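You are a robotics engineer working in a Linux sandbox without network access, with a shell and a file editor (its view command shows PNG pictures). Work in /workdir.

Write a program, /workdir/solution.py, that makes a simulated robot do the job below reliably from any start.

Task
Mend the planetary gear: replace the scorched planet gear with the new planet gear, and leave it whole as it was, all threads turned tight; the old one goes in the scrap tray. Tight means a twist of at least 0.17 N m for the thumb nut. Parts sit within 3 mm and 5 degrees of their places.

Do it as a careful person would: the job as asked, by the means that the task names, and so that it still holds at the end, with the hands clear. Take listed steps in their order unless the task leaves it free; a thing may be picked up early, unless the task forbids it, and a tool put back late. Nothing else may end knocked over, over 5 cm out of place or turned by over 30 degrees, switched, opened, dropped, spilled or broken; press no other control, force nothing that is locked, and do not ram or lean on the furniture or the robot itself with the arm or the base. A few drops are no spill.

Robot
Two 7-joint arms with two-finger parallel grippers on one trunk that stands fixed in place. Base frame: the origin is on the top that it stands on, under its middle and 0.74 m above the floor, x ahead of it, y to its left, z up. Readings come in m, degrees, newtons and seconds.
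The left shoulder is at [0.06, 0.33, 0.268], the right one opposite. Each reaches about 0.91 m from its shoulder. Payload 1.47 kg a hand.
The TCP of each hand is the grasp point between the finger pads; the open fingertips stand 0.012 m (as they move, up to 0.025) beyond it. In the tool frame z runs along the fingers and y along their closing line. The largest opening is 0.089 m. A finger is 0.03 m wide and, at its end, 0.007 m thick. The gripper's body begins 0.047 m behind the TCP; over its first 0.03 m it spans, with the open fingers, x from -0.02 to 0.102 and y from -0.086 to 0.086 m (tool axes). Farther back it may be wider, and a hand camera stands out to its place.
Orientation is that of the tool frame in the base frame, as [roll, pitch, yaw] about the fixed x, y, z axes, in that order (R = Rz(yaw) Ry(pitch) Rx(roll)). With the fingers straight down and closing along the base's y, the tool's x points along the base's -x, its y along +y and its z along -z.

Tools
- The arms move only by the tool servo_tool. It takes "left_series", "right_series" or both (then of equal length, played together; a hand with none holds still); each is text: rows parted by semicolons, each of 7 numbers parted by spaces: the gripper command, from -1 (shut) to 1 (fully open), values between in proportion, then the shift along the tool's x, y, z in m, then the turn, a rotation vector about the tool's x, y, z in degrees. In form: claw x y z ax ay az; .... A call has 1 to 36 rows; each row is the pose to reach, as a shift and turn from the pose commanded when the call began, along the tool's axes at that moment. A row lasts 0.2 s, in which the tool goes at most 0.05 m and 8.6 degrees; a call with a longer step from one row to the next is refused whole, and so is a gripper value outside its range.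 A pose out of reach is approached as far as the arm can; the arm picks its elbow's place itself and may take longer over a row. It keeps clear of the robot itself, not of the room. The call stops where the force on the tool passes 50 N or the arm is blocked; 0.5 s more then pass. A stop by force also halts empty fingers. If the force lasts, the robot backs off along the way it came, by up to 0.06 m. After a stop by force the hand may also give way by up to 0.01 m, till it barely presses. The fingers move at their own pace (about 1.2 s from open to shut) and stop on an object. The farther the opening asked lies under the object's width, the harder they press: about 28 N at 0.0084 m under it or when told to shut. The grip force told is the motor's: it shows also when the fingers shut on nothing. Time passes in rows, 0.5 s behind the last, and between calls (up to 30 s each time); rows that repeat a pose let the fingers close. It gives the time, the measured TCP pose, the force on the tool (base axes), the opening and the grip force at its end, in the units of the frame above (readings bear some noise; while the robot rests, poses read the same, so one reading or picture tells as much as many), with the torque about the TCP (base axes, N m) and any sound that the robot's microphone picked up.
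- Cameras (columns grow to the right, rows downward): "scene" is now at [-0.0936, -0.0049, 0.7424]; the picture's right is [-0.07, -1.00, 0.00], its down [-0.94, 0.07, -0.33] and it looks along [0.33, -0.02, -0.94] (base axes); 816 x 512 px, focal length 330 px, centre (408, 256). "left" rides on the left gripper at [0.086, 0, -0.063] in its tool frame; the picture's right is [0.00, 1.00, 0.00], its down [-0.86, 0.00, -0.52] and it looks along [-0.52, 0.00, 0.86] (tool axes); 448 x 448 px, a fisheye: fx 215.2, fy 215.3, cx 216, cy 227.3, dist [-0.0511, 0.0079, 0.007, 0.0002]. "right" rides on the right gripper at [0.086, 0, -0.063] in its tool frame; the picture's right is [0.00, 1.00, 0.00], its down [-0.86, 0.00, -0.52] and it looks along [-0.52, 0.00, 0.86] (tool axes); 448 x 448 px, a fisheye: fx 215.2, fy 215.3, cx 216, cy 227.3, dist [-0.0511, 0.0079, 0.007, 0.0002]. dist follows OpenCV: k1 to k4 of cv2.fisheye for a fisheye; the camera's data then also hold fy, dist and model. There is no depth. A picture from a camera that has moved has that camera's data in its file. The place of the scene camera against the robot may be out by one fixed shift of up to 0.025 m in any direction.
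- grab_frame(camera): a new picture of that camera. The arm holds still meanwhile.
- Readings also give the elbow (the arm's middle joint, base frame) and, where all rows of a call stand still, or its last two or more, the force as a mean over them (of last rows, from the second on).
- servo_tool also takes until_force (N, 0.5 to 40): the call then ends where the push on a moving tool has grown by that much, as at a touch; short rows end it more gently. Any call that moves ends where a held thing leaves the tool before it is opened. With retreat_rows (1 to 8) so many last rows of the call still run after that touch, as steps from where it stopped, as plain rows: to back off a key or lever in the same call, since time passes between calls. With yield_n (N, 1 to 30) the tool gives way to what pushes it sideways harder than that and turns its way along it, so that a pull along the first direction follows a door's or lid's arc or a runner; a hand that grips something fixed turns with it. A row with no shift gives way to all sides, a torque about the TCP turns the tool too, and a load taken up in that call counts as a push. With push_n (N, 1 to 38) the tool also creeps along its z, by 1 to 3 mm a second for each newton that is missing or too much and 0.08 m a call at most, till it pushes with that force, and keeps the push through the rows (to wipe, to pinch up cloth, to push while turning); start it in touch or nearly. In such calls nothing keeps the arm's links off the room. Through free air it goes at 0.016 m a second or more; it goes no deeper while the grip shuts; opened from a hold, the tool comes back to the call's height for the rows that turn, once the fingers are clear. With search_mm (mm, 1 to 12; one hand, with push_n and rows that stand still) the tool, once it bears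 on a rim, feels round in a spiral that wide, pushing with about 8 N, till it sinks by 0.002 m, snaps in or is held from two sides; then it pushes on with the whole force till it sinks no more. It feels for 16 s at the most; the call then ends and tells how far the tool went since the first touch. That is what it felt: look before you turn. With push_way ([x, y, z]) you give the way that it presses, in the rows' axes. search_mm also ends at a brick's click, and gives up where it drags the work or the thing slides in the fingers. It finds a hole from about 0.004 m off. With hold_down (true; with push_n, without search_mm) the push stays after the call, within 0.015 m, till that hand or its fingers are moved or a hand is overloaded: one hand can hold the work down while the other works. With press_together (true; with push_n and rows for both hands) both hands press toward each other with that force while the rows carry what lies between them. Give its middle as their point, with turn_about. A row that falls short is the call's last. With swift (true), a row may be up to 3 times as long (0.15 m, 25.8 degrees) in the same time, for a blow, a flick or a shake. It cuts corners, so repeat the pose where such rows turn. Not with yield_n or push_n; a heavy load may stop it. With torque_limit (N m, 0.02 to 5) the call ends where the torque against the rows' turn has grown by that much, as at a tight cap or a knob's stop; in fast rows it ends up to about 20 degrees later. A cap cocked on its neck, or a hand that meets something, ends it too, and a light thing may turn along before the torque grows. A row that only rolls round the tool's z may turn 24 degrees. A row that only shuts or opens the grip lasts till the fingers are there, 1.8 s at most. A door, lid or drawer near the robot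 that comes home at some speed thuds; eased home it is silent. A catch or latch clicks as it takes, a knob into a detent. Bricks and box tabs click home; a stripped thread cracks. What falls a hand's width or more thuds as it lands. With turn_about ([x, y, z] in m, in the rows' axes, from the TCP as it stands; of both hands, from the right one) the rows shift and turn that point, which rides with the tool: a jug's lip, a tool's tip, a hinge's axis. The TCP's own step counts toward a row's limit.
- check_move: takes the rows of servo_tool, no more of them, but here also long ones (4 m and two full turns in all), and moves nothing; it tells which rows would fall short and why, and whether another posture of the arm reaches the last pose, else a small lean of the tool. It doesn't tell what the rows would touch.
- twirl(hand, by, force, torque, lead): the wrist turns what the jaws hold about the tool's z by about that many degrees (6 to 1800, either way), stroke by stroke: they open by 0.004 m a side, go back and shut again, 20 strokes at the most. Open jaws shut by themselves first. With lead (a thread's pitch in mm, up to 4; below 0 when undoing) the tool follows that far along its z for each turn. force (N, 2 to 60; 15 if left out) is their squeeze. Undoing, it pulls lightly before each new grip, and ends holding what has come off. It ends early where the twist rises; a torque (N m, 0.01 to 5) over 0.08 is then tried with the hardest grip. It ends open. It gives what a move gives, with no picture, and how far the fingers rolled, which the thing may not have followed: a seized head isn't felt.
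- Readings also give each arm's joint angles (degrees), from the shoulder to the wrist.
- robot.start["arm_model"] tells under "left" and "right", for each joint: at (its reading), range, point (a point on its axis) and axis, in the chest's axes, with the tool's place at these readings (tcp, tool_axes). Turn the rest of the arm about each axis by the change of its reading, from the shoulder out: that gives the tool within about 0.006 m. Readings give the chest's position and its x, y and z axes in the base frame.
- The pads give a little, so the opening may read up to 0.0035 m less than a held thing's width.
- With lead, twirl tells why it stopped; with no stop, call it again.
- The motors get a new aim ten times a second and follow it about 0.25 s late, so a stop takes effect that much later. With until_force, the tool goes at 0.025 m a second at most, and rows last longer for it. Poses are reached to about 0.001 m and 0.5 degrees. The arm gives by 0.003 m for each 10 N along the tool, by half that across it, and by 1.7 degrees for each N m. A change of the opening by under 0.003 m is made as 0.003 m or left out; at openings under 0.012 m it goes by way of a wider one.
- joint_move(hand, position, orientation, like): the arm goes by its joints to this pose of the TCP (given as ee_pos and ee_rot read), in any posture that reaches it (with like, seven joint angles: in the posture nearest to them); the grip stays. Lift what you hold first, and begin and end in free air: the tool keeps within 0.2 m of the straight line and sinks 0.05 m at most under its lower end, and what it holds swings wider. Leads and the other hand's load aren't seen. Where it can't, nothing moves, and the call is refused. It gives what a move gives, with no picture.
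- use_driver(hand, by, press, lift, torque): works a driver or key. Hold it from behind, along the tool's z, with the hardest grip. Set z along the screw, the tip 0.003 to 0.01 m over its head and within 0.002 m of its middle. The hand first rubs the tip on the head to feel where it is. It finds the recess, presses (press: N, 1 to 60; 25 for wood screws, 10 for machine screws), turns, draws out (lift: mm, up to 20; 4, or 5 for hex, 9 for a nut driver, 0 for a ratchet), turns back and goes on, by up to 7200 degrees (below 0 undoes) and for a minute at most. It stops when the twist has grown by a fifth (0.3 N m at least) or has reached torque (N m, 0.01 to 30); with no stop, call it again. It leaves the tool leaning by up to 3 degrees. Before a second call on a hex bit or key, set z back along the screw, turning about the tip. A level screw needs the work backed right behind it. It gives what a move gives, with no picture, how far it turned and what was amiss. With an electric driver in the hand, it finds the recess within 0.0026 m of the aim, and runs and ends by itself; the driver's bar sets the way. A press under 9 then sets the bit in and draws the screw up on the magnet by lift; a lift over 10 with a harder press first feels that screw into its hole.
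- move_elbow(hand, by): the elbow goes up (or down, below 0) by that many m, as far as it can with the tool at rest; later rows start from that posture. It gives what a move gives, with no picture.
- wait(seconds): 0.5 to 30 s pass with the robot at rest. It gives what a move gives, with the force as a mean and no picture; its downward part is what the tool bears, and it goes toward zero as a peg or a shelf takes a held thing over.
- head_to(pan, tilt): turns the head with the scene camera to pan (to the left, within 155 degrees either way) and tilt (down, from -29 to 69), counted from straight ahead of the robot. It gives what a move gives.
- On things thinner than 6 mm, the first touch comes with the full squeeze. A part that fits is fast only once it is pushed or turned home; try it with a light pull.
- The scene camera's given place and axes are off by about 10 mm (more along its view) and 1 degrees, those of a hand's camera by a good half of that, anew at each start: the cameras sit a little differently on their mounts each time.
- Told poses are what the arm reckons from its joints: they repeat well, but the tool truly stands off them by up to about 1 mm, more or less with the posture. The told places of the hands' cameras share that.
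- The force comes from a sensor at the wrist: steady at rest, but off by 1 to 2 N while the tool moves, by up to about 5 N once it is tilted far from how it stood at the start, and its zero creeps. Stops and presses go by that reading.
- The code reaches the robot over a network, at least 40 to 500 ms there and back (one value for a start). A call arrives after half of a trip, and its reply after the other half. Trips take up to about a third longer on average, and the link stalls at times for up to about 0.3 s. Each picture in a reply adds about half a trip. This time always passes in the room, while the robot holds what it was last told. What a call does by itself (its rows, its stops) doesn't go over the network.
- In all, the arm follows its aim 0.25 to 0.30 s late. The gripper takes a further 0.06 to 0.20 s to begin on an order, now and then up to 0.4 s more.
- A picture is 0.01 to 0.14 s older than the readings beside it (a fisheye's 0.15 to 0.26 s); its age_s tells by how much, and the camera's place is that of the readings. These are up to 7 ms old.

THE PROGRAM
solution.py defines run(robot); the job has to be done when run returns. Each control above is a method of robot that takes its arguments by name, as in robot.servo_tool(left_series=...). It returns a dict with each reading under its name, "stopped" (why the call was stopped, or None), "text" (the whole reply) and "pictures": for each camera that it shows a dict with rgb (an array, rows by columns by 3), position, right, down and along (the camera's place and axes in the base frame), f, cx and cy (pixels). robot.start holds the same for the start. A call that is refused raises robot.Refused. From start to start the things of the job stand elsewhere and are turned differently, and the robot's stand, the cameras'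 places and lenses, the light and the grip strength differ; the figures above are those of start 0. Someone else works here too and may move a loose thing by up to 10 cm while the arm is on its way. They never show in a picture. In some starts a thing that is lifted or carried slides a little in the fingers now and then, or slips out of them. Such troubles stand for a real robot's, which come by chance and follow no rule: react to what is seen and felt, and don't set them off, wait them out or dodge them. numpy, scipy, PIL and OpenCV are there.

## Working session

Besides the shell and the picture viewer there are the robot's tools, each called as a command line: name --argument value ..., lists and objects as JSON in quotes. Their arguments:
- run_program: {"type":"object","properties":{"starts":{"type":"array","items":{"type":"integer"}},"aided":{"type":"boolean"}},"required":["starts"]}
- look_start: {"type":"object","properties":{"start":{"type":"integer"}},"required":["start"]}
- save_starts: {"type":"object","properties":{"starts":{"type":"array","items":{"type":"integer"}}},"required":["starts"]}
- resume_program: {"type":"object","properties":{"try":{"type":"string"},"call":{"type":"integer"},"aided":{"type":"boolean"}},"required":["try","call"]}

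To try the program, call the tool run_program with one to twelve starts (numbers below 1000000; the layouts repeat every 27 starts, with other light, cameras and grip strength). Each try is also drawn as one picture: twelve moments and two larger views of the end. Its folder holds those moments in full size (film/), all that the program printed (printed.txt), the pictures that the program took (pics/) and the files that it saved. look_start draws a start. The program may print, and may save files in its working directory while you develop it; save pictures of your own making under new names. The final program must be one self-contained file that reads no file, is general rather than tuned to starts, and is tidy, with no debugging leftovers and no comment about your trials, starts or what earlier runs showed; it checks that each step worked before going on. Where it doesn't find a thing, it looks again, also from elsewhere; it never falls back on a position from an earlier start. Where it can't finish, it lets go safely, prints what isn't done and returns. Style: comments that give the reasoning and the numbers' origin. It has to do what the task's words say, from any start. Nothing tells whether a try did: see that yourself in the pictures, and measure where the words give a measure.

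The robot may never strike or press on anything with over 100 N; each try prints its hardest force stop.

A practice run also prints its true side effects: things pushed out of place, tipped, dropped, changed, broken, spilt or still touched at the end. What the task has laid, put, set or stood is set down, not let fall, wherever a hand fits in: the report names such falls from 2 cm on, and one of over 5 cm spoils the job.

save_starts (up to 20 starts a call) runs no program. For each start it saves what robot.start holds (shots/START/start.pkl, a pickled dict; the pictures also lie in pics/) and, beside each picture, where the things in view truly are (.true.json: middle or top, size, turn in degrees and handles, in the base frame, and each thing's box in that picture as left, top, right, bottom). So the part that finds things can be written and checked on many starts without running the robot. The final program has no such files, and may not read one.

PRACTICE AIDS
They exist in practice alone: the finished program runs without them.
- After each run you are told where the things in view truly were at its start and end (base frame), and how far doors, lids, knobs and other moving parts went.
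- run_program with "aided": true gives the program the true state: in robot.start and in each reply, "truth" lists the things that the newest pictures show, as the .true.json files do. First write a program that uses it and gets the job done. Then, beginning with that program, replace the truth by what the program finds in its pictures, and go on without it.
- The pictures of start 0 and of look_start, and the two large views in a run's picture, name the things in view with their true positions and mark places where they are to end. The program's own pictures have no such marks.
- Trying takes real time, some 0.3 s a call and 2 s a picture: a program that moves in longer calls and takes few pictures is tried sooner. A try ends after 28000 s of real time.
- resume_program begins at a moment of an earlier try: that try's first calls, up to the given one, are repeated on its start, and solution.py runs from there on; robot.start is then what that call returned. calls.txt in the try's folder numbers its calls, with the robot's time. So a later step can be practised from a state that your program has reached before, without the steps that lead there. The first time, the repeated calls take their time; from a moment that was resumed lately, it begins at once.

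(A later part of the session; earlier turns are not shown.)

```bash
cd /workdir && ls runs | tail -20 && cmp solution.py old/final_v13.py && wc solution.py && ls runs/051_start124 && for d in runs/051_start*; do echo "== $d: $(wc -l < $d/calls.txt) calls; printed: $(cat $d/printed.txt | head -5)"; done
```

```text
049_start12
049_start16
049_start7
049_start9
050_start1
050_start16
050_start7
050_start8
051_start119
051_start122
051_start123
051_start124
051_start125
051_start126
051_start127
051_start128
051_start129
051_start130
051_start131
051_start132
 1874 12655 96577 solution.py
calls.txt
film
film.png
pics
printed.txt
solution.py
== runs/051_start119: 530 calls; printed: The planetary gear is mended. Thumb nuts: 0.30 N m, 0.27 N m, 0.32 N m
== runs/051_start122: 599 calls; printed: The planetary gear is mended. Thumb nuts: 0.28 N m, 0.31 N m, 0.29 N m
== runs/051_start123: 539 calls; printed: The planetary gear is mended. Thumb nuts: 0.30 N m, 0.28 N m, 0.31 N m
== runs/051_start124: 709 calls; printed: The planetary gear is mended. Thumb nuts: 0.28 N m, 0.28 N m, 0.27 N m
== runs/051_start125: 558 calls; printed: The planetary gear is mended. Thumb nuts: 0.31 N m, 0.26 N m, 0.26 N m
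== runs/051_start126: 517 calls; printed: The planetary gear is mended. Thumb nuts: 0.28 N m, 0.32 N m, 0.27 N m
== runs/051_start127: 581 calls; printed: The planetary gear is mended. Thumb nuts: 0.28 N m, 0.33 N m, 0.30 N m
== runs/051_start128: 531 calls; printed: The planetary gear is mended. Thumb nuts: 0.29 N m, 0.30 N m, 0.28 N m
== runs/051_start129: 578 calls; printed: The planetary gear is mended. Thumb nuts: 0.29 N m, 0.33 N m, 0.29 N m
== runs/051_start130: 619 calls; printed: The planetary gear is mended. Thumb nuts: 0.29 N m, 0.28 N m, 0.28 N m
== runs/051_start131: 684 calls; printed: The planetary gear is mended. Thumb nuts: 0.27 N m, 0.31 N m, 0.31 N m
== runs/051_start132: 645 calls; printed: The planetary gear is mended. Thumb nuts: 0.32 N m, 0.30 N m, 0.35 N m
```

```bash
cd /workdir && head -30 runs/051_start124/calls.txt | cut -c1-260; echo ...; grep -il -E "left the tool|thud|slid|slip" runs/051_start*/calls.txt; ls src dev old
```

```text
1 1.5 s servo_tool
2 6.8 s joint_move
3 8.4 s servo_tool
4 12.8 s joint_move
5 14.1 s head_to
6 15.4 s wait
7 15.6 s grab_frame
8 23.9 s joint_move
9 25.5 s servo_tool
10 26.8 s wait
11 27.1 s grab_frame
12 27.6 s check_move
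13 29.0 s servo_tool
14 30.3 s wait
15 30.6 s grab_frame
16 31.0 s check_move
17 34.4 s servo_tool
18 35.7 s wait
19 36.0 s grab_frame
20 36.3 s check_move
21 37.5 s servo_tool
22 38.9 s wait
23 39.1 s grab_frame
24 39.5 s check_move
25 40.7 s servo_tool
26 42.0 s wait
27 42.3 s grab_frame
28 42.7 s check_move
29 45.2 s servo_tool
30 46.6 s wait
...
dev:
arm.py
base.py
benches.pkl
benches.py
cal0.py
cal1.py
cal2.py
calls.py
cmp.py
drop_test.py
drop_test2.py
ed.py
events.py
fallen.py
final.py
inj.sh
inj_tray.py
inj_turn.py
inject.py
lie.py
lie_test.py
lies.py
m0.py
m1.py
m2.py
m3.py
m4.py
margins.py
mont.py
mounts.pkl
neg.py
nsum.sh
pic.py
reachshow.py
rec.py
rsum.sh
samples.pkl
samples.py
show_s.py
ssum.py
stress.py
stress.sh
sum.sh
toss.py
toss.sh
trays.py
tsum.sh
v0.py
views.py
wheels.py

old:
final_v13.py
src_v1
src_v10
src_v11
src_v12
src_v13
src_v2
src_v3
src_v4
src_v5
src_v6
src_v6b
src_v7
src_v8
src_v9

src:
a_head.py
b_vision.py
c_arm.py
d_job.py
z_dev.py
```

View /workdir/runs/051_start124/film.png

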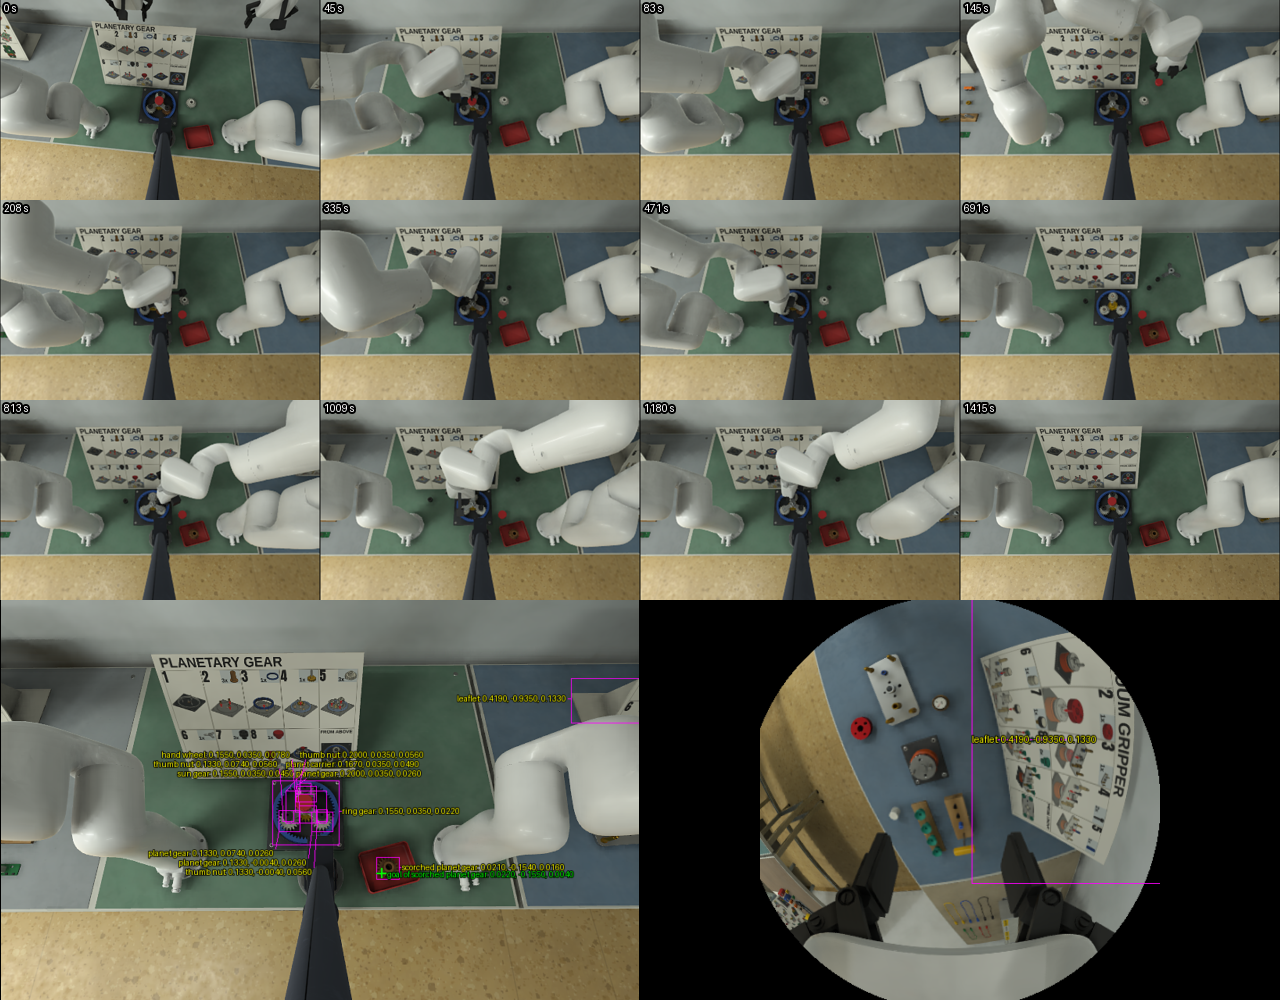

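```bash
cd /workdir && wc -l src/* && cat build.sh && cat dev/final.py | head -60 && cat src/a_head.py
```

```text
   137 src/a_head.py
   498 src/b_vision.py
   350 src/c_arm.py
   935 src/d_job.py
    67 src/z_dev.py
  1987 total
cat src/a_head.py src/b_vision.py src/c_arm.py src/d_job.py > main.py
cat main.py src/z_dev.py > solution.py
python -c "import ast;ast.parse(open('solution.py').read())"
"""main.py without the note() calls -> final.py; lists unused names."""
import ast,re
src=open('main.py').read(); lines=src.split('\n'); drop=set()
for n in ast.walk(ast.parse(src)):
    if isinstance(n,ast.Expr) and isinstance(n.value,ast.Call) and getattr(n.value.func,'id','')=='note': drop|=set(range(n.lineno-1,n.end_lineno))
out='\n'.join(l for k,l in enumerate(lines) if k not in drop).rstrip('\n')+'\n'
tree=ast.parse(out); open('final.py','w').write(out)
assert 'note(' not in out
for f in ast.walk(tree):
    if isinstance(f,ast.FunctionDef):
        st={n.id for n in ast.walk(f) if isinstance(n,ast.Name) and isinstance(n.ctx,ast.Store)}|{a.arg for a in f.args.args}
        ld={n.id for n in ast.walk(f) if isinstance(n,ast.Name) and isinstance(n.ctx,ast.Load)}
        if st-ld-{'_'}: print('unused in',f.name,st-ld-{'_'})
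        if len(re.findall(r'\b'+f.name+r'\b',out))<2: print('never called',f.name)
for n in tree.body:
    names=[t.id for x in getattr(n,'targets',[]) for t in ast.walk(x) if isinstance(t,ast.Name)]+[(a.asname or a.name) for a in getattr(n,'names',[])]
    for name in names:
        if len(re.findall(r'\b'+name+r'\b',out))<2: print('unused global',name)
for a in {n.attr for n in ast.walk(tree) if isinstance(n,ast.Attribute) and isinstance(n.ctx,ast.Store)}-{n.attr for n in ast.walk(tree) if isinstance(n,ast.Attribute) and isinstance(n.ctx,ast.Load)}: print('attr never read',a)
print(len(out.split('\n')),'lines')
"""Replace the scorched planet of a planetary gear.

The hand wheel, the three thumb nuts and the carrier come off and are stood on the mat, the
scorched planet goes into the scrap tray, and the new planet and the rest go on in reverse order.
The fits leave about 0.5 mm of play while the hand camera sits up to 10 mm off its told place, so
the camera is first calibrated on the ring gear. Every loose part is looked for afresh before it
is gripped, and every fit is checked by the height at which the part comes to rest.

Lengths are in m and angles in degrees, in the base frame. The top of the bench is z = 0.
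"""
import contextlib
import functools
import itertools
import math
from dataclasses import dataclass, field, replace

import cv2
import numpy as np
from scipy import ndimage
from scipy.optimize import least_squares
from scipy.spatial.transform import Rotation


@dataclass(frozen=True, eq=False)
class Kind:
    """The measures of one kind of part, as calibrated pictures and the fingers give them.

    Heights count from its foot.
    """
    name: str
    colour: str     # the mask of View.masks that shows it
    height: float   # of its top face
    waist: float    # height of its widest outline
    radius: float   # of that outline
    bore: float     # radius of the hole in its top face, 0 where there is none
    width: float    # across the place where the fingers take it
    hang: float     # TCP height for the grip: the fingertips end 0.025 below, clear of what is wider
    opening: float  # of the fingers on their way down round it
    seat: float     # height of its foot in the assembled gear
    stack: tuple    # its round pieces: radius, bottom and top of each


WHEEL = Kind('hand wheel', 'red', 0.027, 0.022, 0.0195, 0, 0.039, 0.035, 0.055, 0.064,
             ((0.010, 0, 0.015), (0.0195, 0.015, 0.027)))
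NUT = Kind('thumb nut', 'black', 0.022, 0.016, 0.0115, 0.0029, 0.0227, 0.0325, 0.032, 0.045,
           ((0.0063, 0, 0.010), (0.0114, 0.010, 0.022)))
CARRIER = Kind('carrier', 'steel', 0.020, 0.005, 0.055, 0.0062, 0.030, 0.033, 0.040, 0.039,
               ((0.015, 0.005, 0.020),))
NEW = Kind('new planet', 'white', 0.024, 0.011, 0.023, 0.0069, 0.0238, 0.0422, 0.034, 0.014,
           ((0.0235, 0, 0.012), (0.012, 0.012, 0.024)))
OLD = replace(NEW, name='scorched planet', colour='brown')

# The gear has module 2.5 mm, with 18 teeth on sun and planets and so 54 on the ring.
# Its other measures, and the tray's, are read off calibrated pictures too.
TEETH, RING_TEETH = 18, 54
STUD_RADIUS = 0.045        # the pitch radii of sun and planet together
RING_PITCH_RADIUS = 0.0675
RING_RADIUS = 0.0792       # the outer edge of its blue top face, as pictures show it
RING_TOP = 0.030
TOOTH_TOP = 0.012          # above a planet's foot
ARM_HALF = 0.010           # half the width of a carrier's arm
PLATE_HALF, PLATE_TOP = 0.09, 0.013
STUD_TOP = 0.0535
SHAFT_TOP = 0.076
LEAD = 0.001               # M6, right-handed
TRAY_HALF = np.array([0.060, 0.0475])
TRAY_RIM, TRAY_FLOOR = 0.024, 0.004
LEAFLET_HALF, LEAFLET_TOP = 0.21, 0.265  # an A3 sheet across, on a stand
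LEAFLET_SLOPE = 1.75       # it leans back by 30 degrees

TRAVEL = 0.125             # TCP height at which the fingertips clear the whole gear by 9 mm
HEADROOM = 0.010           # under a load, which may slide down by 6 mm in the fingers
UPRIGHTS = np.array([(0.06, -0.33), (0, 0), (0.06, 0.33)])  # right arm's base, camera mast, left arm's base
MIDDLE = (0.2, 0)          # in front of the mast, where nothing overhangs the bench
GIVE = 0.0003              # of the arm along the tool for each newton, by the robot's data
SHUT, WIDE = 0.0, 0.089    # the fingers' range
# Steps for a pose, which is x, y, z, yaw, pitch and lean.
UP = np.array([0, 0, 1., 0, 0, 0])
TURN = np.array([0, 0, 0, 1., 0, 0])


class Trouble(Exception):
    """A step did not work out."""


class OutOfReach(Trouble):
    """The arm at work can't get there; the other one may."""


class Astray(Trouble):
    """The part is not where it should be: it has left the fingers, or fallen over."""


class Lost(Exception):
    """The part is not to be found; trying again is of no use."""


def wrap(angle, period=360):
    return (angle + period / 2) % period - period / 2


def unit(angle):
    angle = np.radians(angle)
    return np.stack([np.cos(angle), np.sin(angle)], -1)


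def azimuth(vector):
    return math.degrees(math.atan2(vector[1], vector[0]))


def turned(xy, angle):
    c, s = unit(angle)
    return xy @ np.array([[c, s], [-s, c]])


def length(vector):
    return np.linalg.norm(vector, axis=-1)


def grid(centre, half, step):
    """The points of a square patch, as an array of rows by columns by 2."""
    ticks = np.arange(-round(half / step), round(half / step) + 1) * step
    return np.stack(np.meshgrid(centre[0] + ticks, centre[1] + ticks, indexing='ij'), -1)


def pose(xy, z, yaw, pitch=0, lean=0):
    """A tool pose. With no pitch and lean the fingers point down; yaw is the camera's side."""
    return np.array([xy[0], xy[1], z, yaw, pitch, lean], float)


FINGERS_DOWN = np.diag([1., -1, -1])


def tool_axes(at):
    return FINGERS_DOWN @ Rotation.from_euler('ZYX', at[3:] * [-1, 1, 1], degrees=True).as_matrix()
```

```bash
cd /workdir && sed -n 1,480p src/d_job.py
```

```text
# ---------------------------------------------------------------------------------- the job

@dataclass
class Part:
    kind: Kind
    stud: float = None        # azimuth of its stud; None for the parts on the sun's shaft
    place: np.ndarray = None  # where it was last known to be loose; None while it is in the gear
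    turn: float = 0.0         # azimuth of a tooth or arm; for the wheel, its turn since it came off
    twist: float = 0.0        # in N m, to which a nut has been tightened
    astray: bool = False      # it is somewhere about `place`, and may lie anyhow
    rounds: int = 0           # how often it has been picked up askew since it last stood upright
    balks: list = field(default_factory=list)  # the tool's angles and the width of each grip that failed

    def balked(self, at, width):
        """A cost that steers away from the grips that have failed, and a little from all that are as wide."""
        return sum(0.01 if length(wrap(at[3:] - tried)) < 20 else 0.003 for tried, wide in self.balks if wide == width)


@dataclass
class Hold:
    """How a part sits in the fingers."""
    part: Part
    hang: float          # its foot below the TCP
    offset: np.ndarray   # its middle from the TCP, in the axes of a tool at yaw 0
    turn: float          # its turn against the tool's yaw
    pitch: float = 0.0   # of the tool, for setting it down

    def tool_pose(self, xy, foot, yaw):
        return pose(xy - turned(self.offset, yaw), foot + self.hang, yaw, self.pitch)

    def points(self):
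        """Points all over the part's top and underside, in the tool's frame."""
        kind = self.part.kind
        disc = [self.offset + radius * unit(angle) for radius in np.linspace(0, kind.radius, 5)
                for angle in range(0, 360, 15)]
        points = [(*xy, z - self.hang) for xy in disc for z in (0, kind.height)]
        return np.array(points) @ tool_axes(pose((0, 0), 0, 0, self.pitch))


def best_grip(part, middle, axes, piece, yaw, pitch):
    """Cost, tool pose and hold for taking a part that lies anyhow by one of its round pieces, or None.

    The fingers close level and across the part's axis, so that the hand rights it by changing its
    pitch, as far as the bench allows; what tilt is left takes another round.
    """
    kind, axis, (radius, bottom, top) = part.kind, axes[:, 2], piece
    skew = abs(axis[:2] @ unit(yaw + 90))
    if skew > 0.2:
        return None
    upright = wrap(pitch + azimuth([axis[2], axis[:2] @ unit(yaw)]))
    tool = tool_axes(pose((0, 0), 0, yaw, pitch))
    ends = {end: tool_axes(pose((0, 0), 0, 0, end)) for end in np.clip(upright, END_PITCHES, PITCHES[-1])}
    # In the tool's axes, from the piece's middle: the part's middle, its body, and the piece's axis.
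    centre = (kind.height - bottom - top) / 2 * axis @ tool
    body = centre + np.linspace(solid(kind), np.roll(solid(kind), 9, 1), 5).reshape(-1, 3) @ axes.T @ tool
    spine = np.linspace(-0.5, 0.5, 9)[:, None] * (top - bottom) * axis @ tool
    hand, tip, ways = hand_points(2 * radius), fingertip(2 * radius), []
    for x, z, end in itertools.product((0, -0.008, 0.008), tip - np.array([0.01, 0.007, 0.004, 0.002, -0.001]), ends):
        spot = np.array([x, 0, z])
        at = np.r_[middle - tool @ (spot + centre), yaw, pitch, 0]
        # The pads must bear on 6 mm of the piece, and nothing wider may come between the fingers.
        reach = tip - 0.004 * abs(math.sin(math.radians(upright)))
        held = (top - bottom) * np.mean((abs(x + spine[:, 0]) < 0.012) & (z + spine[:, 2] < reach))
        wider = (abs(body[:, 1]) > radius + 0.004) & (abs(x + body[:, 0]) < 0.016) & (z + body[:, 2] < tip + 0.001)
        if held > 0.006 and not wider.any() and at[2] + (hand @ tool[2]).min() > 0.002:
            hang = -((spot + body) @ ends[end][2]).min()
            drop = max(-(hand @ ends[end][2]).min() - hang, 0)
            # In m of crowding: 10 degrees of tilt left count as 2 mm, and so does a drop of 3 mm at the end.
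            cost = (2e-4 * abs(upright - end) + 0.7 * drop + 0.4 * max(0.011 - held, 0) + 0.1 * (abs(x) + z - tip)
                    + 3e-5 * (abs(pitch) + abs(end)) + 0.005 * skew + 1e-5 * abs(yaw))
            # A nut topples from 24 degrees on, and falls back as it lay unless it is turned by over 60.
            cost += 0.01 * (kind is NUT and abs(upright - end) > 20 and abs(end - pitch) < 65)
            offset = (ends[end] @ (spot + centre))[:2] * [1, 0]
            ways.append((cost, at, Hold(part, hang + drop, offset, part.turn - yaw, end)))
    return min(ways, key=lambda way: way[0], default=None)


def end_grips(part, middle, axes, yaws):
    """The same for taking a lying nut by its ends. That rights nothing, but it gets the nut out of a corner."""
    z = fingertip(NUT.height) + 0.003
    return [(0.025 + 0.1 * abs(aside), pose(middle[:2] - aside * unit(yaw), z, yaw), Hold(part, z, aside * unit(0), 0))
            for yaw in yaws for aside in (0, -0.005, 0.005, -0.01, 0.01) if abs(axes[:2, 2] @ unit(yaw)) < 0.1]


# Beyond these pitches the hand's body would reach lower than its fingers.
PITCHES = (-25, -12, 0, 12, 25, 38, 50, 60)
# Setting down, a part that hangs low leaves room for more. An upturned planet needs that,
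# as it falls back onto its hub unless it is turned by over 80 degrees at one go.
END_PITCHES = (-25, -42)
# How much wider than a fallen part the fingers open: its place is known to 3 mm.
CLEARANCE = 0.011
# Where to try next when a part bears on a rim: rings of 0.7 and 1.4 mm round the aim.
PROBES = [np.zeros(2)] * 2 + [0.0007 * ring * unit(60 * k / ring) for ring in (1, 2) for k in range(6 * ring)]
# Degrees of one stroke on a nut: six rows of pure roll.
STROKE = 143
# At each step. Righting a nut that lies on its head alone takes five.
ATTEMPTS = 20


class Job:
    def __init__(self, robot):
        self.robot = robot
        self.arms = [Arm(robot, 'left'), Arm(robot, 'right')]
        self.arm = self.bench = self.hold = None
        self.mesh = None  # how the gears stood at first, as the turn of the scorched planet
        self.falls_in = 0  # how often that planet has been found fallen into the tray
        self.wheel, self.carrier, self.old, self.new = Part(WHEEL), Part(CARRIER), Part(OLD), Part(NEW)
        self.nuts = [Part(NUT) for _ in range(3)]
        self.parts = [self.wheel, *self.nuts, self.carrier, self.old, self.new]

    # ------------------------------------------------------------ getting to know the bench

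    def survey(self):
        """Find the gear and what belongs to it; failing that, from another side and with the other hand."""
        for attempt, (pan, tilt) in enumerate(((0, 69), (0, 50), (40, 60), (-40, 60))):
            try:
                for arm in self.arms:
                    arm.stand_by()
                self.robot.head_to(pan=pan, tilt=tilt)
                self.robot.wait(seconds=0.5)
                return self.take_stock(View(self.robot.grab_frame(camera='scene')['pictures']['scene']), attempt % 2)
            except Trouble as trouble:
                note('MISHAP survey', repr(trouble))
                mishap = trouble
        raise mishap

    def take_stock(self, scene, swap_arms):
        """Place things roughly by the scene camera, then finely by a hand's."""
        # The patch searched is all that both arms can reach in front of the robot.
        ring = find_ring(scene, np.array([0.25, 0]), 0.4)
        if ring is None:
            raise Trouble('the planetary gear is not to be seen')
        centre = ring[0]
        scene.learn_mat(centre)
        spares, tray = find_shapes(scene, NEW, centre, 0.45), find_tray(scene, centre, 0.45)
        # An arm can't work close to its own base, so the one across from the spare gear begins.
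        far_side = spares[0] if spares else tray[0] if tray else centre
        self.bring_in(self.arms[int(far_side[1] > centre[1]) ^ swap_arms], centre)
        views = self.calibrate(centre)

        # The scene camera is out by up to 0.035 m; the ring shows by how much.
        shift = centre - self.arm.centre
        # What that camera has missed is searched for later, beginning over the gear.
        self.new.place = spares[0] - shift if spares else self.arm.centre
        self.bench = Bench(self.arm.centre, tray[0] - shift if tray else self.arm.centre, views, scene, shift)
        for nut, stud in zip(self.nuts, find_studs(views, self.arm.centre)):
            nut.stud = stud
        self.old.stud = self.new.stud = self.carrier.turn = self.nuts[0].stud
        self.mesh = meshing_turn(views[0], self.arm.centre, self.old.stud)

    def bring_in(self, arm, centre):
        """Put an arm to work over the gear, at a height from which its camera takes in the mat round it."""
        if self.arm not in (None, arm):
            self.arm.stand_by()
        self.arm = arm
        arm.lift_clear()
        arm.swing(pose(centre + [0.05, 0], 0.36, 0))
        arm.go(pose(centre, 0.22, 0), opening=WIDE)

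    def calibrate(self, centre):
        """Calibrate the hand camera on the ring gear; returns the views taken."""
        arm = self.arm
        views = [arm.look()]
        ring = find_ring(views[0], centre, 0.09)
        if ring is None:
            raise Trouble('the hand camera does not see the ring gear')
        # Rolls show where the tool's axis lies, shifts give the scale and the camera's own roll.
        for shift, z, yaw in (((0, 0), 0.135, 0), ((0, -0.04), 0.135, -65), ((0.04, 0), 0.135, -65),
                              ((0, 0.04), 0.135, -65), ((0, 0.04), 0.135, 0), ((0, 0.04), 0.135, 65),
                              ((0.04, 0), 0.135, 65), ((0, -0.04), 0.135, 65), ((0, -0.04), 0.135, 0),
                              ((0, 0), 0.112, 0)):
            path = line(arm.aim, pose(ring[0] + shift, z, yaw))
            if arm.can(path):
                arm.follow(path)
                views.append(arm.look())
        arm.rise(TRAVEL)
        arm.mount, arm.centre = fit_mount([view.picture for view in views], ring[0])
        for view in views:
            view.place, view.axes = view.mounted(arm.mount)
        views[0].learn_mat(arm.centre)
        arm.mat = views[0].mat
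        for view in views:
            view.mat = arm.mat
        return views

    def seat(self, part):
        return self.arm.centre + (0 if part.stud is None else STUD_RADIUS * unit(part.stud))

    def others(self, part):
        """Kind and middle of each other part whose place is known, the two sound planets included."""
        known = [(NEW, np.r_[self.seat(nut), NEW.seat + NEW.height / 2]) for nut in self.nuts[1:]]
        for other in self.parts:
            if other is not part and not other.astray:
                xy, foot = (self.seat(other), other.kind.seat) if other.place is None else (other.place, 0)
                known.append((other.kind, np.r_[xy, foot + other.kind.height / 2]))
        return known

    def heights(self, part):
        """The bench's heights, with the shaft, the studs and all parts but this one."""
        posts = [(self.arm.centre, 0.008, SHAFT_TOP)] + [(self.seat(nut), 0.006, STUD_TOP) for nut in self.nuts]
        posts += [(middle[:2], radius + 0.001, middle[2] - kind.height / 2 + top)
                  for kind, middle in self.others(part) for radius, _, top in kind.stack]
        if self.carrier.place is None:
            posts += [(self.arm.centre + out * unit(nut.stud), ARM_HALF + 0.002, CARRIER.seat + CARRIER.waist)
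                      for nut in self.nuts for out in (0.025, 0.035, STUD_RADIUS)]
        elif part is not self.carrier:
            posts.append((self.carrier.place, CARRIER.radius, CARRIER.waist))
        return self.bench.heights(posts)

    def room(self, part):
        """How far each place on the bench is from anything but this part."""
        return ndimage.distance_transform_edt(self.heights(part) == 0) * Bench.STEP

    # ------------------------------------------------------------ getting about

    def floor(self, poses):
        """The TCP's least heights on its way. A load goes as low as it safely can, just over the
        ring and all that is higher, so that it has not far to fall if it slips."""
        bench, points = self.bench, hand_points(self.arm.read('finger_gap'))
        if self.hold is None:
            low = TRAVEL + 0.035 * self.carrier.astray  # a fallen carrier may stand on edge
        else:
            points = np.r_[points, self.hold.points()]
            heights = ndimage.maximum_filter(self.heights(self.hold.part).clip(RING_TOP), 5)
            low = np.minimum(poses[:, 2] + bench.clashes(poses, points, heights) + HEADROOM, TRAVEL + 0.02)
        # Only the leaflet stands higher than the gear.
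        deep = np.maximum(bench.clashes(poses, points, bench.leaflet), bench.sweeps(poses, self.arm.base))
        return np.maximum(low, poses[:, 2] + deep + 0.006)

    def approach(self, poses, opening=SHUT):
        """Go over the first of these poses that is in reach, and return that pose."""
        for at in poses:
            if self.bench.sweeps([at], self.arm.base)[0] > 0:
                continue
            path = self.arm.route(at, opening, self.floor, 0.04 if self.hold is None else 0.015)
            if path is not None:
                self.arm.follow(path, opening)
                return at
        raise OutOfReach('the arm does not get there')

    def crowding(self, poses, part, opening):
        """For each pose, how far the open hand may reach into things round the part, with 5 mm to spare.

        What comes within 4 and 12 mm of it sideways counts too, but less.
        """
        heights, points = self.heights(part), hand_points(opening)
        return sum(weight * (self.bench.clashes(poses, points, ndimage.maximum_filter(heights, size)) + 0.005).clip(0)
                   for size, weight in ((1, 0.7), (3, 0.2), (7, 0.1)))

    def ranked(self, poses, part, limit=np.inf):
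        """The roomiest poses first, and among equals those with the least yaw."""
        crowding = self.crowding(poses, part, part.kind.opening)
        return [poses[k] for k in np.argsort(crowding + [abs(at[3]) * 1e-5 for at in poses]) if crowding[k] < limit]

    @staticmethod
    def like_yaws(turn, period):
        """The yaws within 120 degrees that differ from turn by whole periods, the least first."""
        return sorted((yaw for yaw in wrap(turn + np.arange(0, 360, period)) if abs(yaw) < 121), key=abs)

    # ------------------------------------------------------------ finding and taking

    def sight(self, view, part, within):
        """The part's middle and turn in this view. Other nuts and the plate's bolts are passed over."""
        others = [p.place for p in self.parts if p is not part and p.kind is part.kind and p.place is not None]
        found = [(centre, turn) for centre, turn in find_loose(view, part.kind, part.place, within)
                 if all(length(centre - other) > 0.01 for other in others)
                 and self.bench.lookup(self.bench.off_plate, centre) > 0.004]
        return found[0] if found else None

    def search(self, find):
        """Look all round from above until find(view) gives something."""
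        for z, shift in ((0.2, 0.05), (0.16, 0.11), (0.3, 0.05)):
            for yaw in (0, 45, 85, -45, -85):
                try:
                    self.approach([pose(self.arm.centre + shift * unit(yaw), z, yaw)], WIDE)
                except OutOfReach:
                    continue
                if found := find(self.arm.look()):
                    return found
        return None

    def stand_over(self, part):
        """Bring the open hand 0.04 m over a loose part and measure it there; returns the grip pose."""
        arm, kind, over = self.arm, part.kind, None
        for _ in range(8):
            if over is None:
                self.bench.mark(part.place, kind.radius + 0.003, True)
                poses = [pose(part.place, kind.hang, yaw) for yaw in arm.yaws(part.place)]
                # Wheel and carrier are best taken so that the wrist can put them back turned as they were.
                home = {WHEEL: 0, CARRIER: self.old.stud}.get(kind)
                handy = [at for at in self.ranked(poses, part, 0.007)
                         if home is not None and abs(wrap(at[3] + home - part.turn)) < 80]
                over = self.approach(handy + self.ranked(poses, part), WIDE)
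            view = arm.look()
            self.bench.renew(view, arm.aim[:2])
            found = self.sight(view, part, 0.13)
            if found is None:
                found, over = self.search(lambda view: self.sight(view, part, 0.35)), None
                if found is None:
                    raise Astray(f'the {kind.name} is not to be seen')
            if length(found[0] - part.place) > 0.012:
                note('moved', kind.name, part.place, found[0])
                self.bench.mark(part.place, kind.radius, True)
                over = None
            part.place = found[0]
            if kind is not WHEEL:
                # A picture tells the turn only up to a whole arm, or six teeth.
                part.turn += wrap(found[1] - part.turn, 120)
            if over is not None:
                over = pose(part.place, kind.hang, over[3])
                if arm.aim[2] < over[2] + 0.045:
                    return over
                arm.go(pose(over, arm.aim[2], over[3]), opening=kind.opening + 0.02)
                arm.lower(over[2] + 0.04)
        raise Trouble(f'the {kind.name} does not stay in its place')

    def close_on(self, kind, width=None, slack=0.003):
        """Shut the fingers; returns the tool's pose, which may have crept by 1 mm before they touched."""
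        gap = self.arm.fingers(SHUT)
        note('margin', 'gap', 1000 * (gap - (width or kind.width)), kind.name)
        if abs(gap - (width or kind.width)) > slack:
            raise Trouble(f'the fingers did not close on the {kind.name}')
        return self.arm.pose()

    def inspect(self, part, hang):
        """A view, and in it the middle of the part in the hand, from the TCP; None if its top is elsewhere."""
        view, at = self.arm.look(), self.arm.pose()
        top = find_top(view, part.kind, at[:2], at[2] - hang)
        return view, None if top is None else turned(top - at[:2], -at[3])

    def pick_up(self, part):
        """Take a part that stands on the mat."""
        arm, kind = self.arm, part.kind
        over = self.stand_over(part)
        arm.go(pose(over, arm.aim[2], over[3]), opening=kind.opening)
        arm.lower(over[2])
        at = self.close_on(kind)
        # The fingers centre the part along their closing line.
        expected = turned(part.place - at[:2], -at[3]) * [1, 0]
        seen = self.inspect(part, at[2])[1]
        note('picked', kind.name, 'expected', expected, 'seen', seen)
        self.hold = Hold(part, at[2], expected if seen is None else seen, part.turn - at[3])
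        self.bench.mark(part.place, kind.radius + 0.006, True)
        arm.rise(at[2] + 0.01, 0.005)

    def take_off(self, part):
        """Lift a part off its stud or shaft; after a slip it may be perched higher than its seat."""
        arm, kind, seat = self.arm, part.kind, self.seat(part)
        z = kind.seat + kind.hang
        if kind is NUT:
            yaws = [-STROKE / 2]
        elif kind in (OLD, NEW):
            # The fingers close along the ring, where there is room for them.
            yaws = self.like_yaws(part.stud, 180)
        else:
            yaws = self.like_yaws(part.turn, 120) if kind is CARRIER else [0]
        at = self.approach([pose(seat, z, yaw) for yaw in yaws], kind.opening)
        if kind is NUT and not arm.can([at, *roll(at, STROKE)]):
            raise OutOfReach('the wrist has no room to turn the nut')
        arm.settle(at + UP * 0.02)
        if (landed := arm.touch(z, 4, 0.005)) > z + 0.002:
            arm.rise(landed + 0.003)
        at = self.close_on(kind)
        hang = min(at[2] - kind.seat, kind.hang + 0.001)
        seen = self.inspect(part, hang)[1]
        note('gripped', kind.name, 'expected', turned(seat - at[:2], -at[3]), 'seen', seen, 'above', at[2] - z)
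        if kind is NUT:
            self.unscrew()
        part.place, part.astray = seat, False
        self.hold = Hold(part, hang, np.zeros(2) if seen is None else seen, part.turn - at[3])
        self.pull_free(hang + HEADROOM + (SHAFT_TOP if part.stud is None else STUD_TOP))

    def pull_free(self, z):
        """Lift the part, or leave it where it is if it resists. Only the wheel's push fit takes a firm pull."""
        part = self.hold.part
        if self.arm.touch(z, 32 if part.kind is WHEEL else 10, 0.004) < z - 0.003:
            self.hold, part.astray = None, True
            raise Trouble(f'the {part.kind.name} sticks')

    def unscrew(self):
        """Turn the nut off, which takes some 16 strokes. After each, a pull of 3 mm tells if it is free."""
        arm = self.arm
        start, rows = arm.aim.copy(), []
        for stroke in range(24):
            begin = start + UP * LEAD * stroke * STROKE / 360
            end = begin + TURN * STROKE
            rows += [(SHUT, at) for at in [begin, *roll(begin, STROKE), end + UP * 0.003, end + UP * 0.003]]
            if stopped := arm.play(rows):
                raise Trouble(stopped)
            if arm.read('ft_force')[2] > -2.5 and not arm.holds_fast():
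                note('unscrewed', stroke)
                return
            end = end + UP * LEAD * STROKE / 360
            rows = [(SHUT, end)] + [(NUT.opening, at) for at in [end, *roll(end, -STROKE)]]
        raise Trouble('a thumb nut does not come off')

    def stand_on_mat(self, part):
        """See that a part stands upright on the mat, wherever it is now."""
        if part.astray:
            self.retrieve(part)
        elif part.place is None:
            self.take_off(part)
        if self.hold is not None:
            self.park()

    # ------------------------------------------------------------ getting back what has gone astray

    def look_round(self, near):
        """Views of a place from three sides; close to the robot's body, from further off."""
        arm, views = self.arm, []
        for yaw in (-80, 0, 80):
            with contextlib.suppress(OutOfReach):
                self.approach([pose(near + share * (arm.centre + [0.05, 0] - near), 0.135, yaw * swing)
                               for share in (0, 0.25, 0.5) for swing in (1, 0.6)], WIDE)
                views.append(arm.look())
                self.bench.renew(views[-1], near)
        for view in views:
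            self.bench.add(view)
        return views

    def confirm(self, test, near):
        """Whether a view of a place passes the test: from where the hand is, or else from another side."""
        return test(self.arm.look()) or any(map(test, self.look_round(near)))

    def lie_in(self, views, part, near):
        """The part's middle and axes as these views show them, or None."""
        kind, bench, seat = part.kind, self.bench, self.seat(part)
        if kind is NUT and length(seat - near) < 0.05:
            # It may be perched on its stud, 5 mm up. Two views must show its bore and the face round that.
            tops = [(view, find_top(view, NUT, seat, NUT.seat + 0.005, 0.002)) for view in views]
            if sum(top is not None and shows_face(view, top, NUT.seat + 0.005) for view, top in tops) > 1:
                return np.r_[seat, NUT.seat + NUT.height / 2], np.eye(3)
        # Things of a like colour say neither yes nor no, nor does what may hide a small nut.
        spin = Rotation.from_euler('z', self.carrier.turn, degrees=True).as_matrix()
        alike = [1.1 * solid(other) @ spin.T + middle for other, middle in self.others(part)
                 if kind in (other, NUT) or {other, kind} == {NEW, CARRIER}]
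        alike += {NUT: [[drum(bench.corners, 0.002, 0, PLATE_TOP)]],
                  WHEEL: [[drum([bench.tray], length(TRAY_HALF), 0, TRAY_RIM)]]}.get(kind, [])
        for view, piece in itertools.product(views, itertools.chain(*alike)):
            view.hide(piece)
        barred = (bench.unknown() > 0.036) | (bench.leaflet > 0) | (kind is NUT) & (bench.off_plate < 0.005)
        return find_lying(views, kind, near, lambda places: bench.lookup(barred, places),
                          lambda place: bench.lookup(bench.off_plate, place) > 0) if len(views) > 1 else None

    def locate(self, part):
        """Find a part however it lies: first where it was last, then all over the mat in reach."""
        last, tiles = part.place, grid(self.arm.centre, 0.3, 0.15).reshape(-1, 2)
        on_mat = self.bench.lookup(ndimage.uniform_filter(1. * self.bench.free, 37), tiles) > 0.15
        # Behind the mast the forearm would come low over things that no camera has seen.
        tiles = tiles[on_mat & (tiles[:, 0] > -0.05) | (length(tiles - self.arm.centre) < 0.01)]
        for near in [last, *sorted(tiles, key=lambda tile: length(tile - last))]:
            lie = self.lie_in(self.look_round(near), part, near)
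            if lie and length(lie[0][:2] - near) > 0.04:
                lie = self.lie_in(self.look_round(lie[0][:2]), part, lie[0][:2])
            if lie:
                part.place = lie[0][:2]
                return lie
        raise Lost(f'the {part.kind.name} is nowhere to be seen')

    def grips(self, part, middle, axes):
        """Ways to take a part that lies anyhow, the best first, as (pose, hold, width)."""
        yaws, ways = self.arm.yaws(middle, 11.25), []
        by_width = {2 * piece[0]: [way for yaw in yaws for pitch in PITCHES
                                   if (way := best_grip(part, middle, axes, piece, yaw, pitch))]
                    for piece in part.kind.stack if piece[0] > 0.01}
        if part.kind is NUT and abs(axes[2, 2]) < 0.5:
            # Resting on both foot and head, it measures 0.0276 from end to end.
            by_width[0.0276 if axes[2, 2] > 0.2 else NUT.height] = end_grips(part, middle, axes, yaws)
        for width, some in by_width.items():
            if some:
                crowding = self.crowding([at for _, at, _ in some], part, width + CLEARANCE)
                # Past the 5 mm to spare the hand would bump into something, which no righting makes up for.
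                crowding += 3 * (crowding - 0.005).clip(0)
                ways += [(cost + more + part.balked(at, width), at, hold, width)
                         for (cost, at, hold), more in zip(some, crowding)]
        return [way[1:] for way in sorted(ways, key=lambda way: way[0])]

    def make_room(self, part):
        """Move away a parked part that leaves no room for a finger beside this one."""
        def move_aside(other):
```

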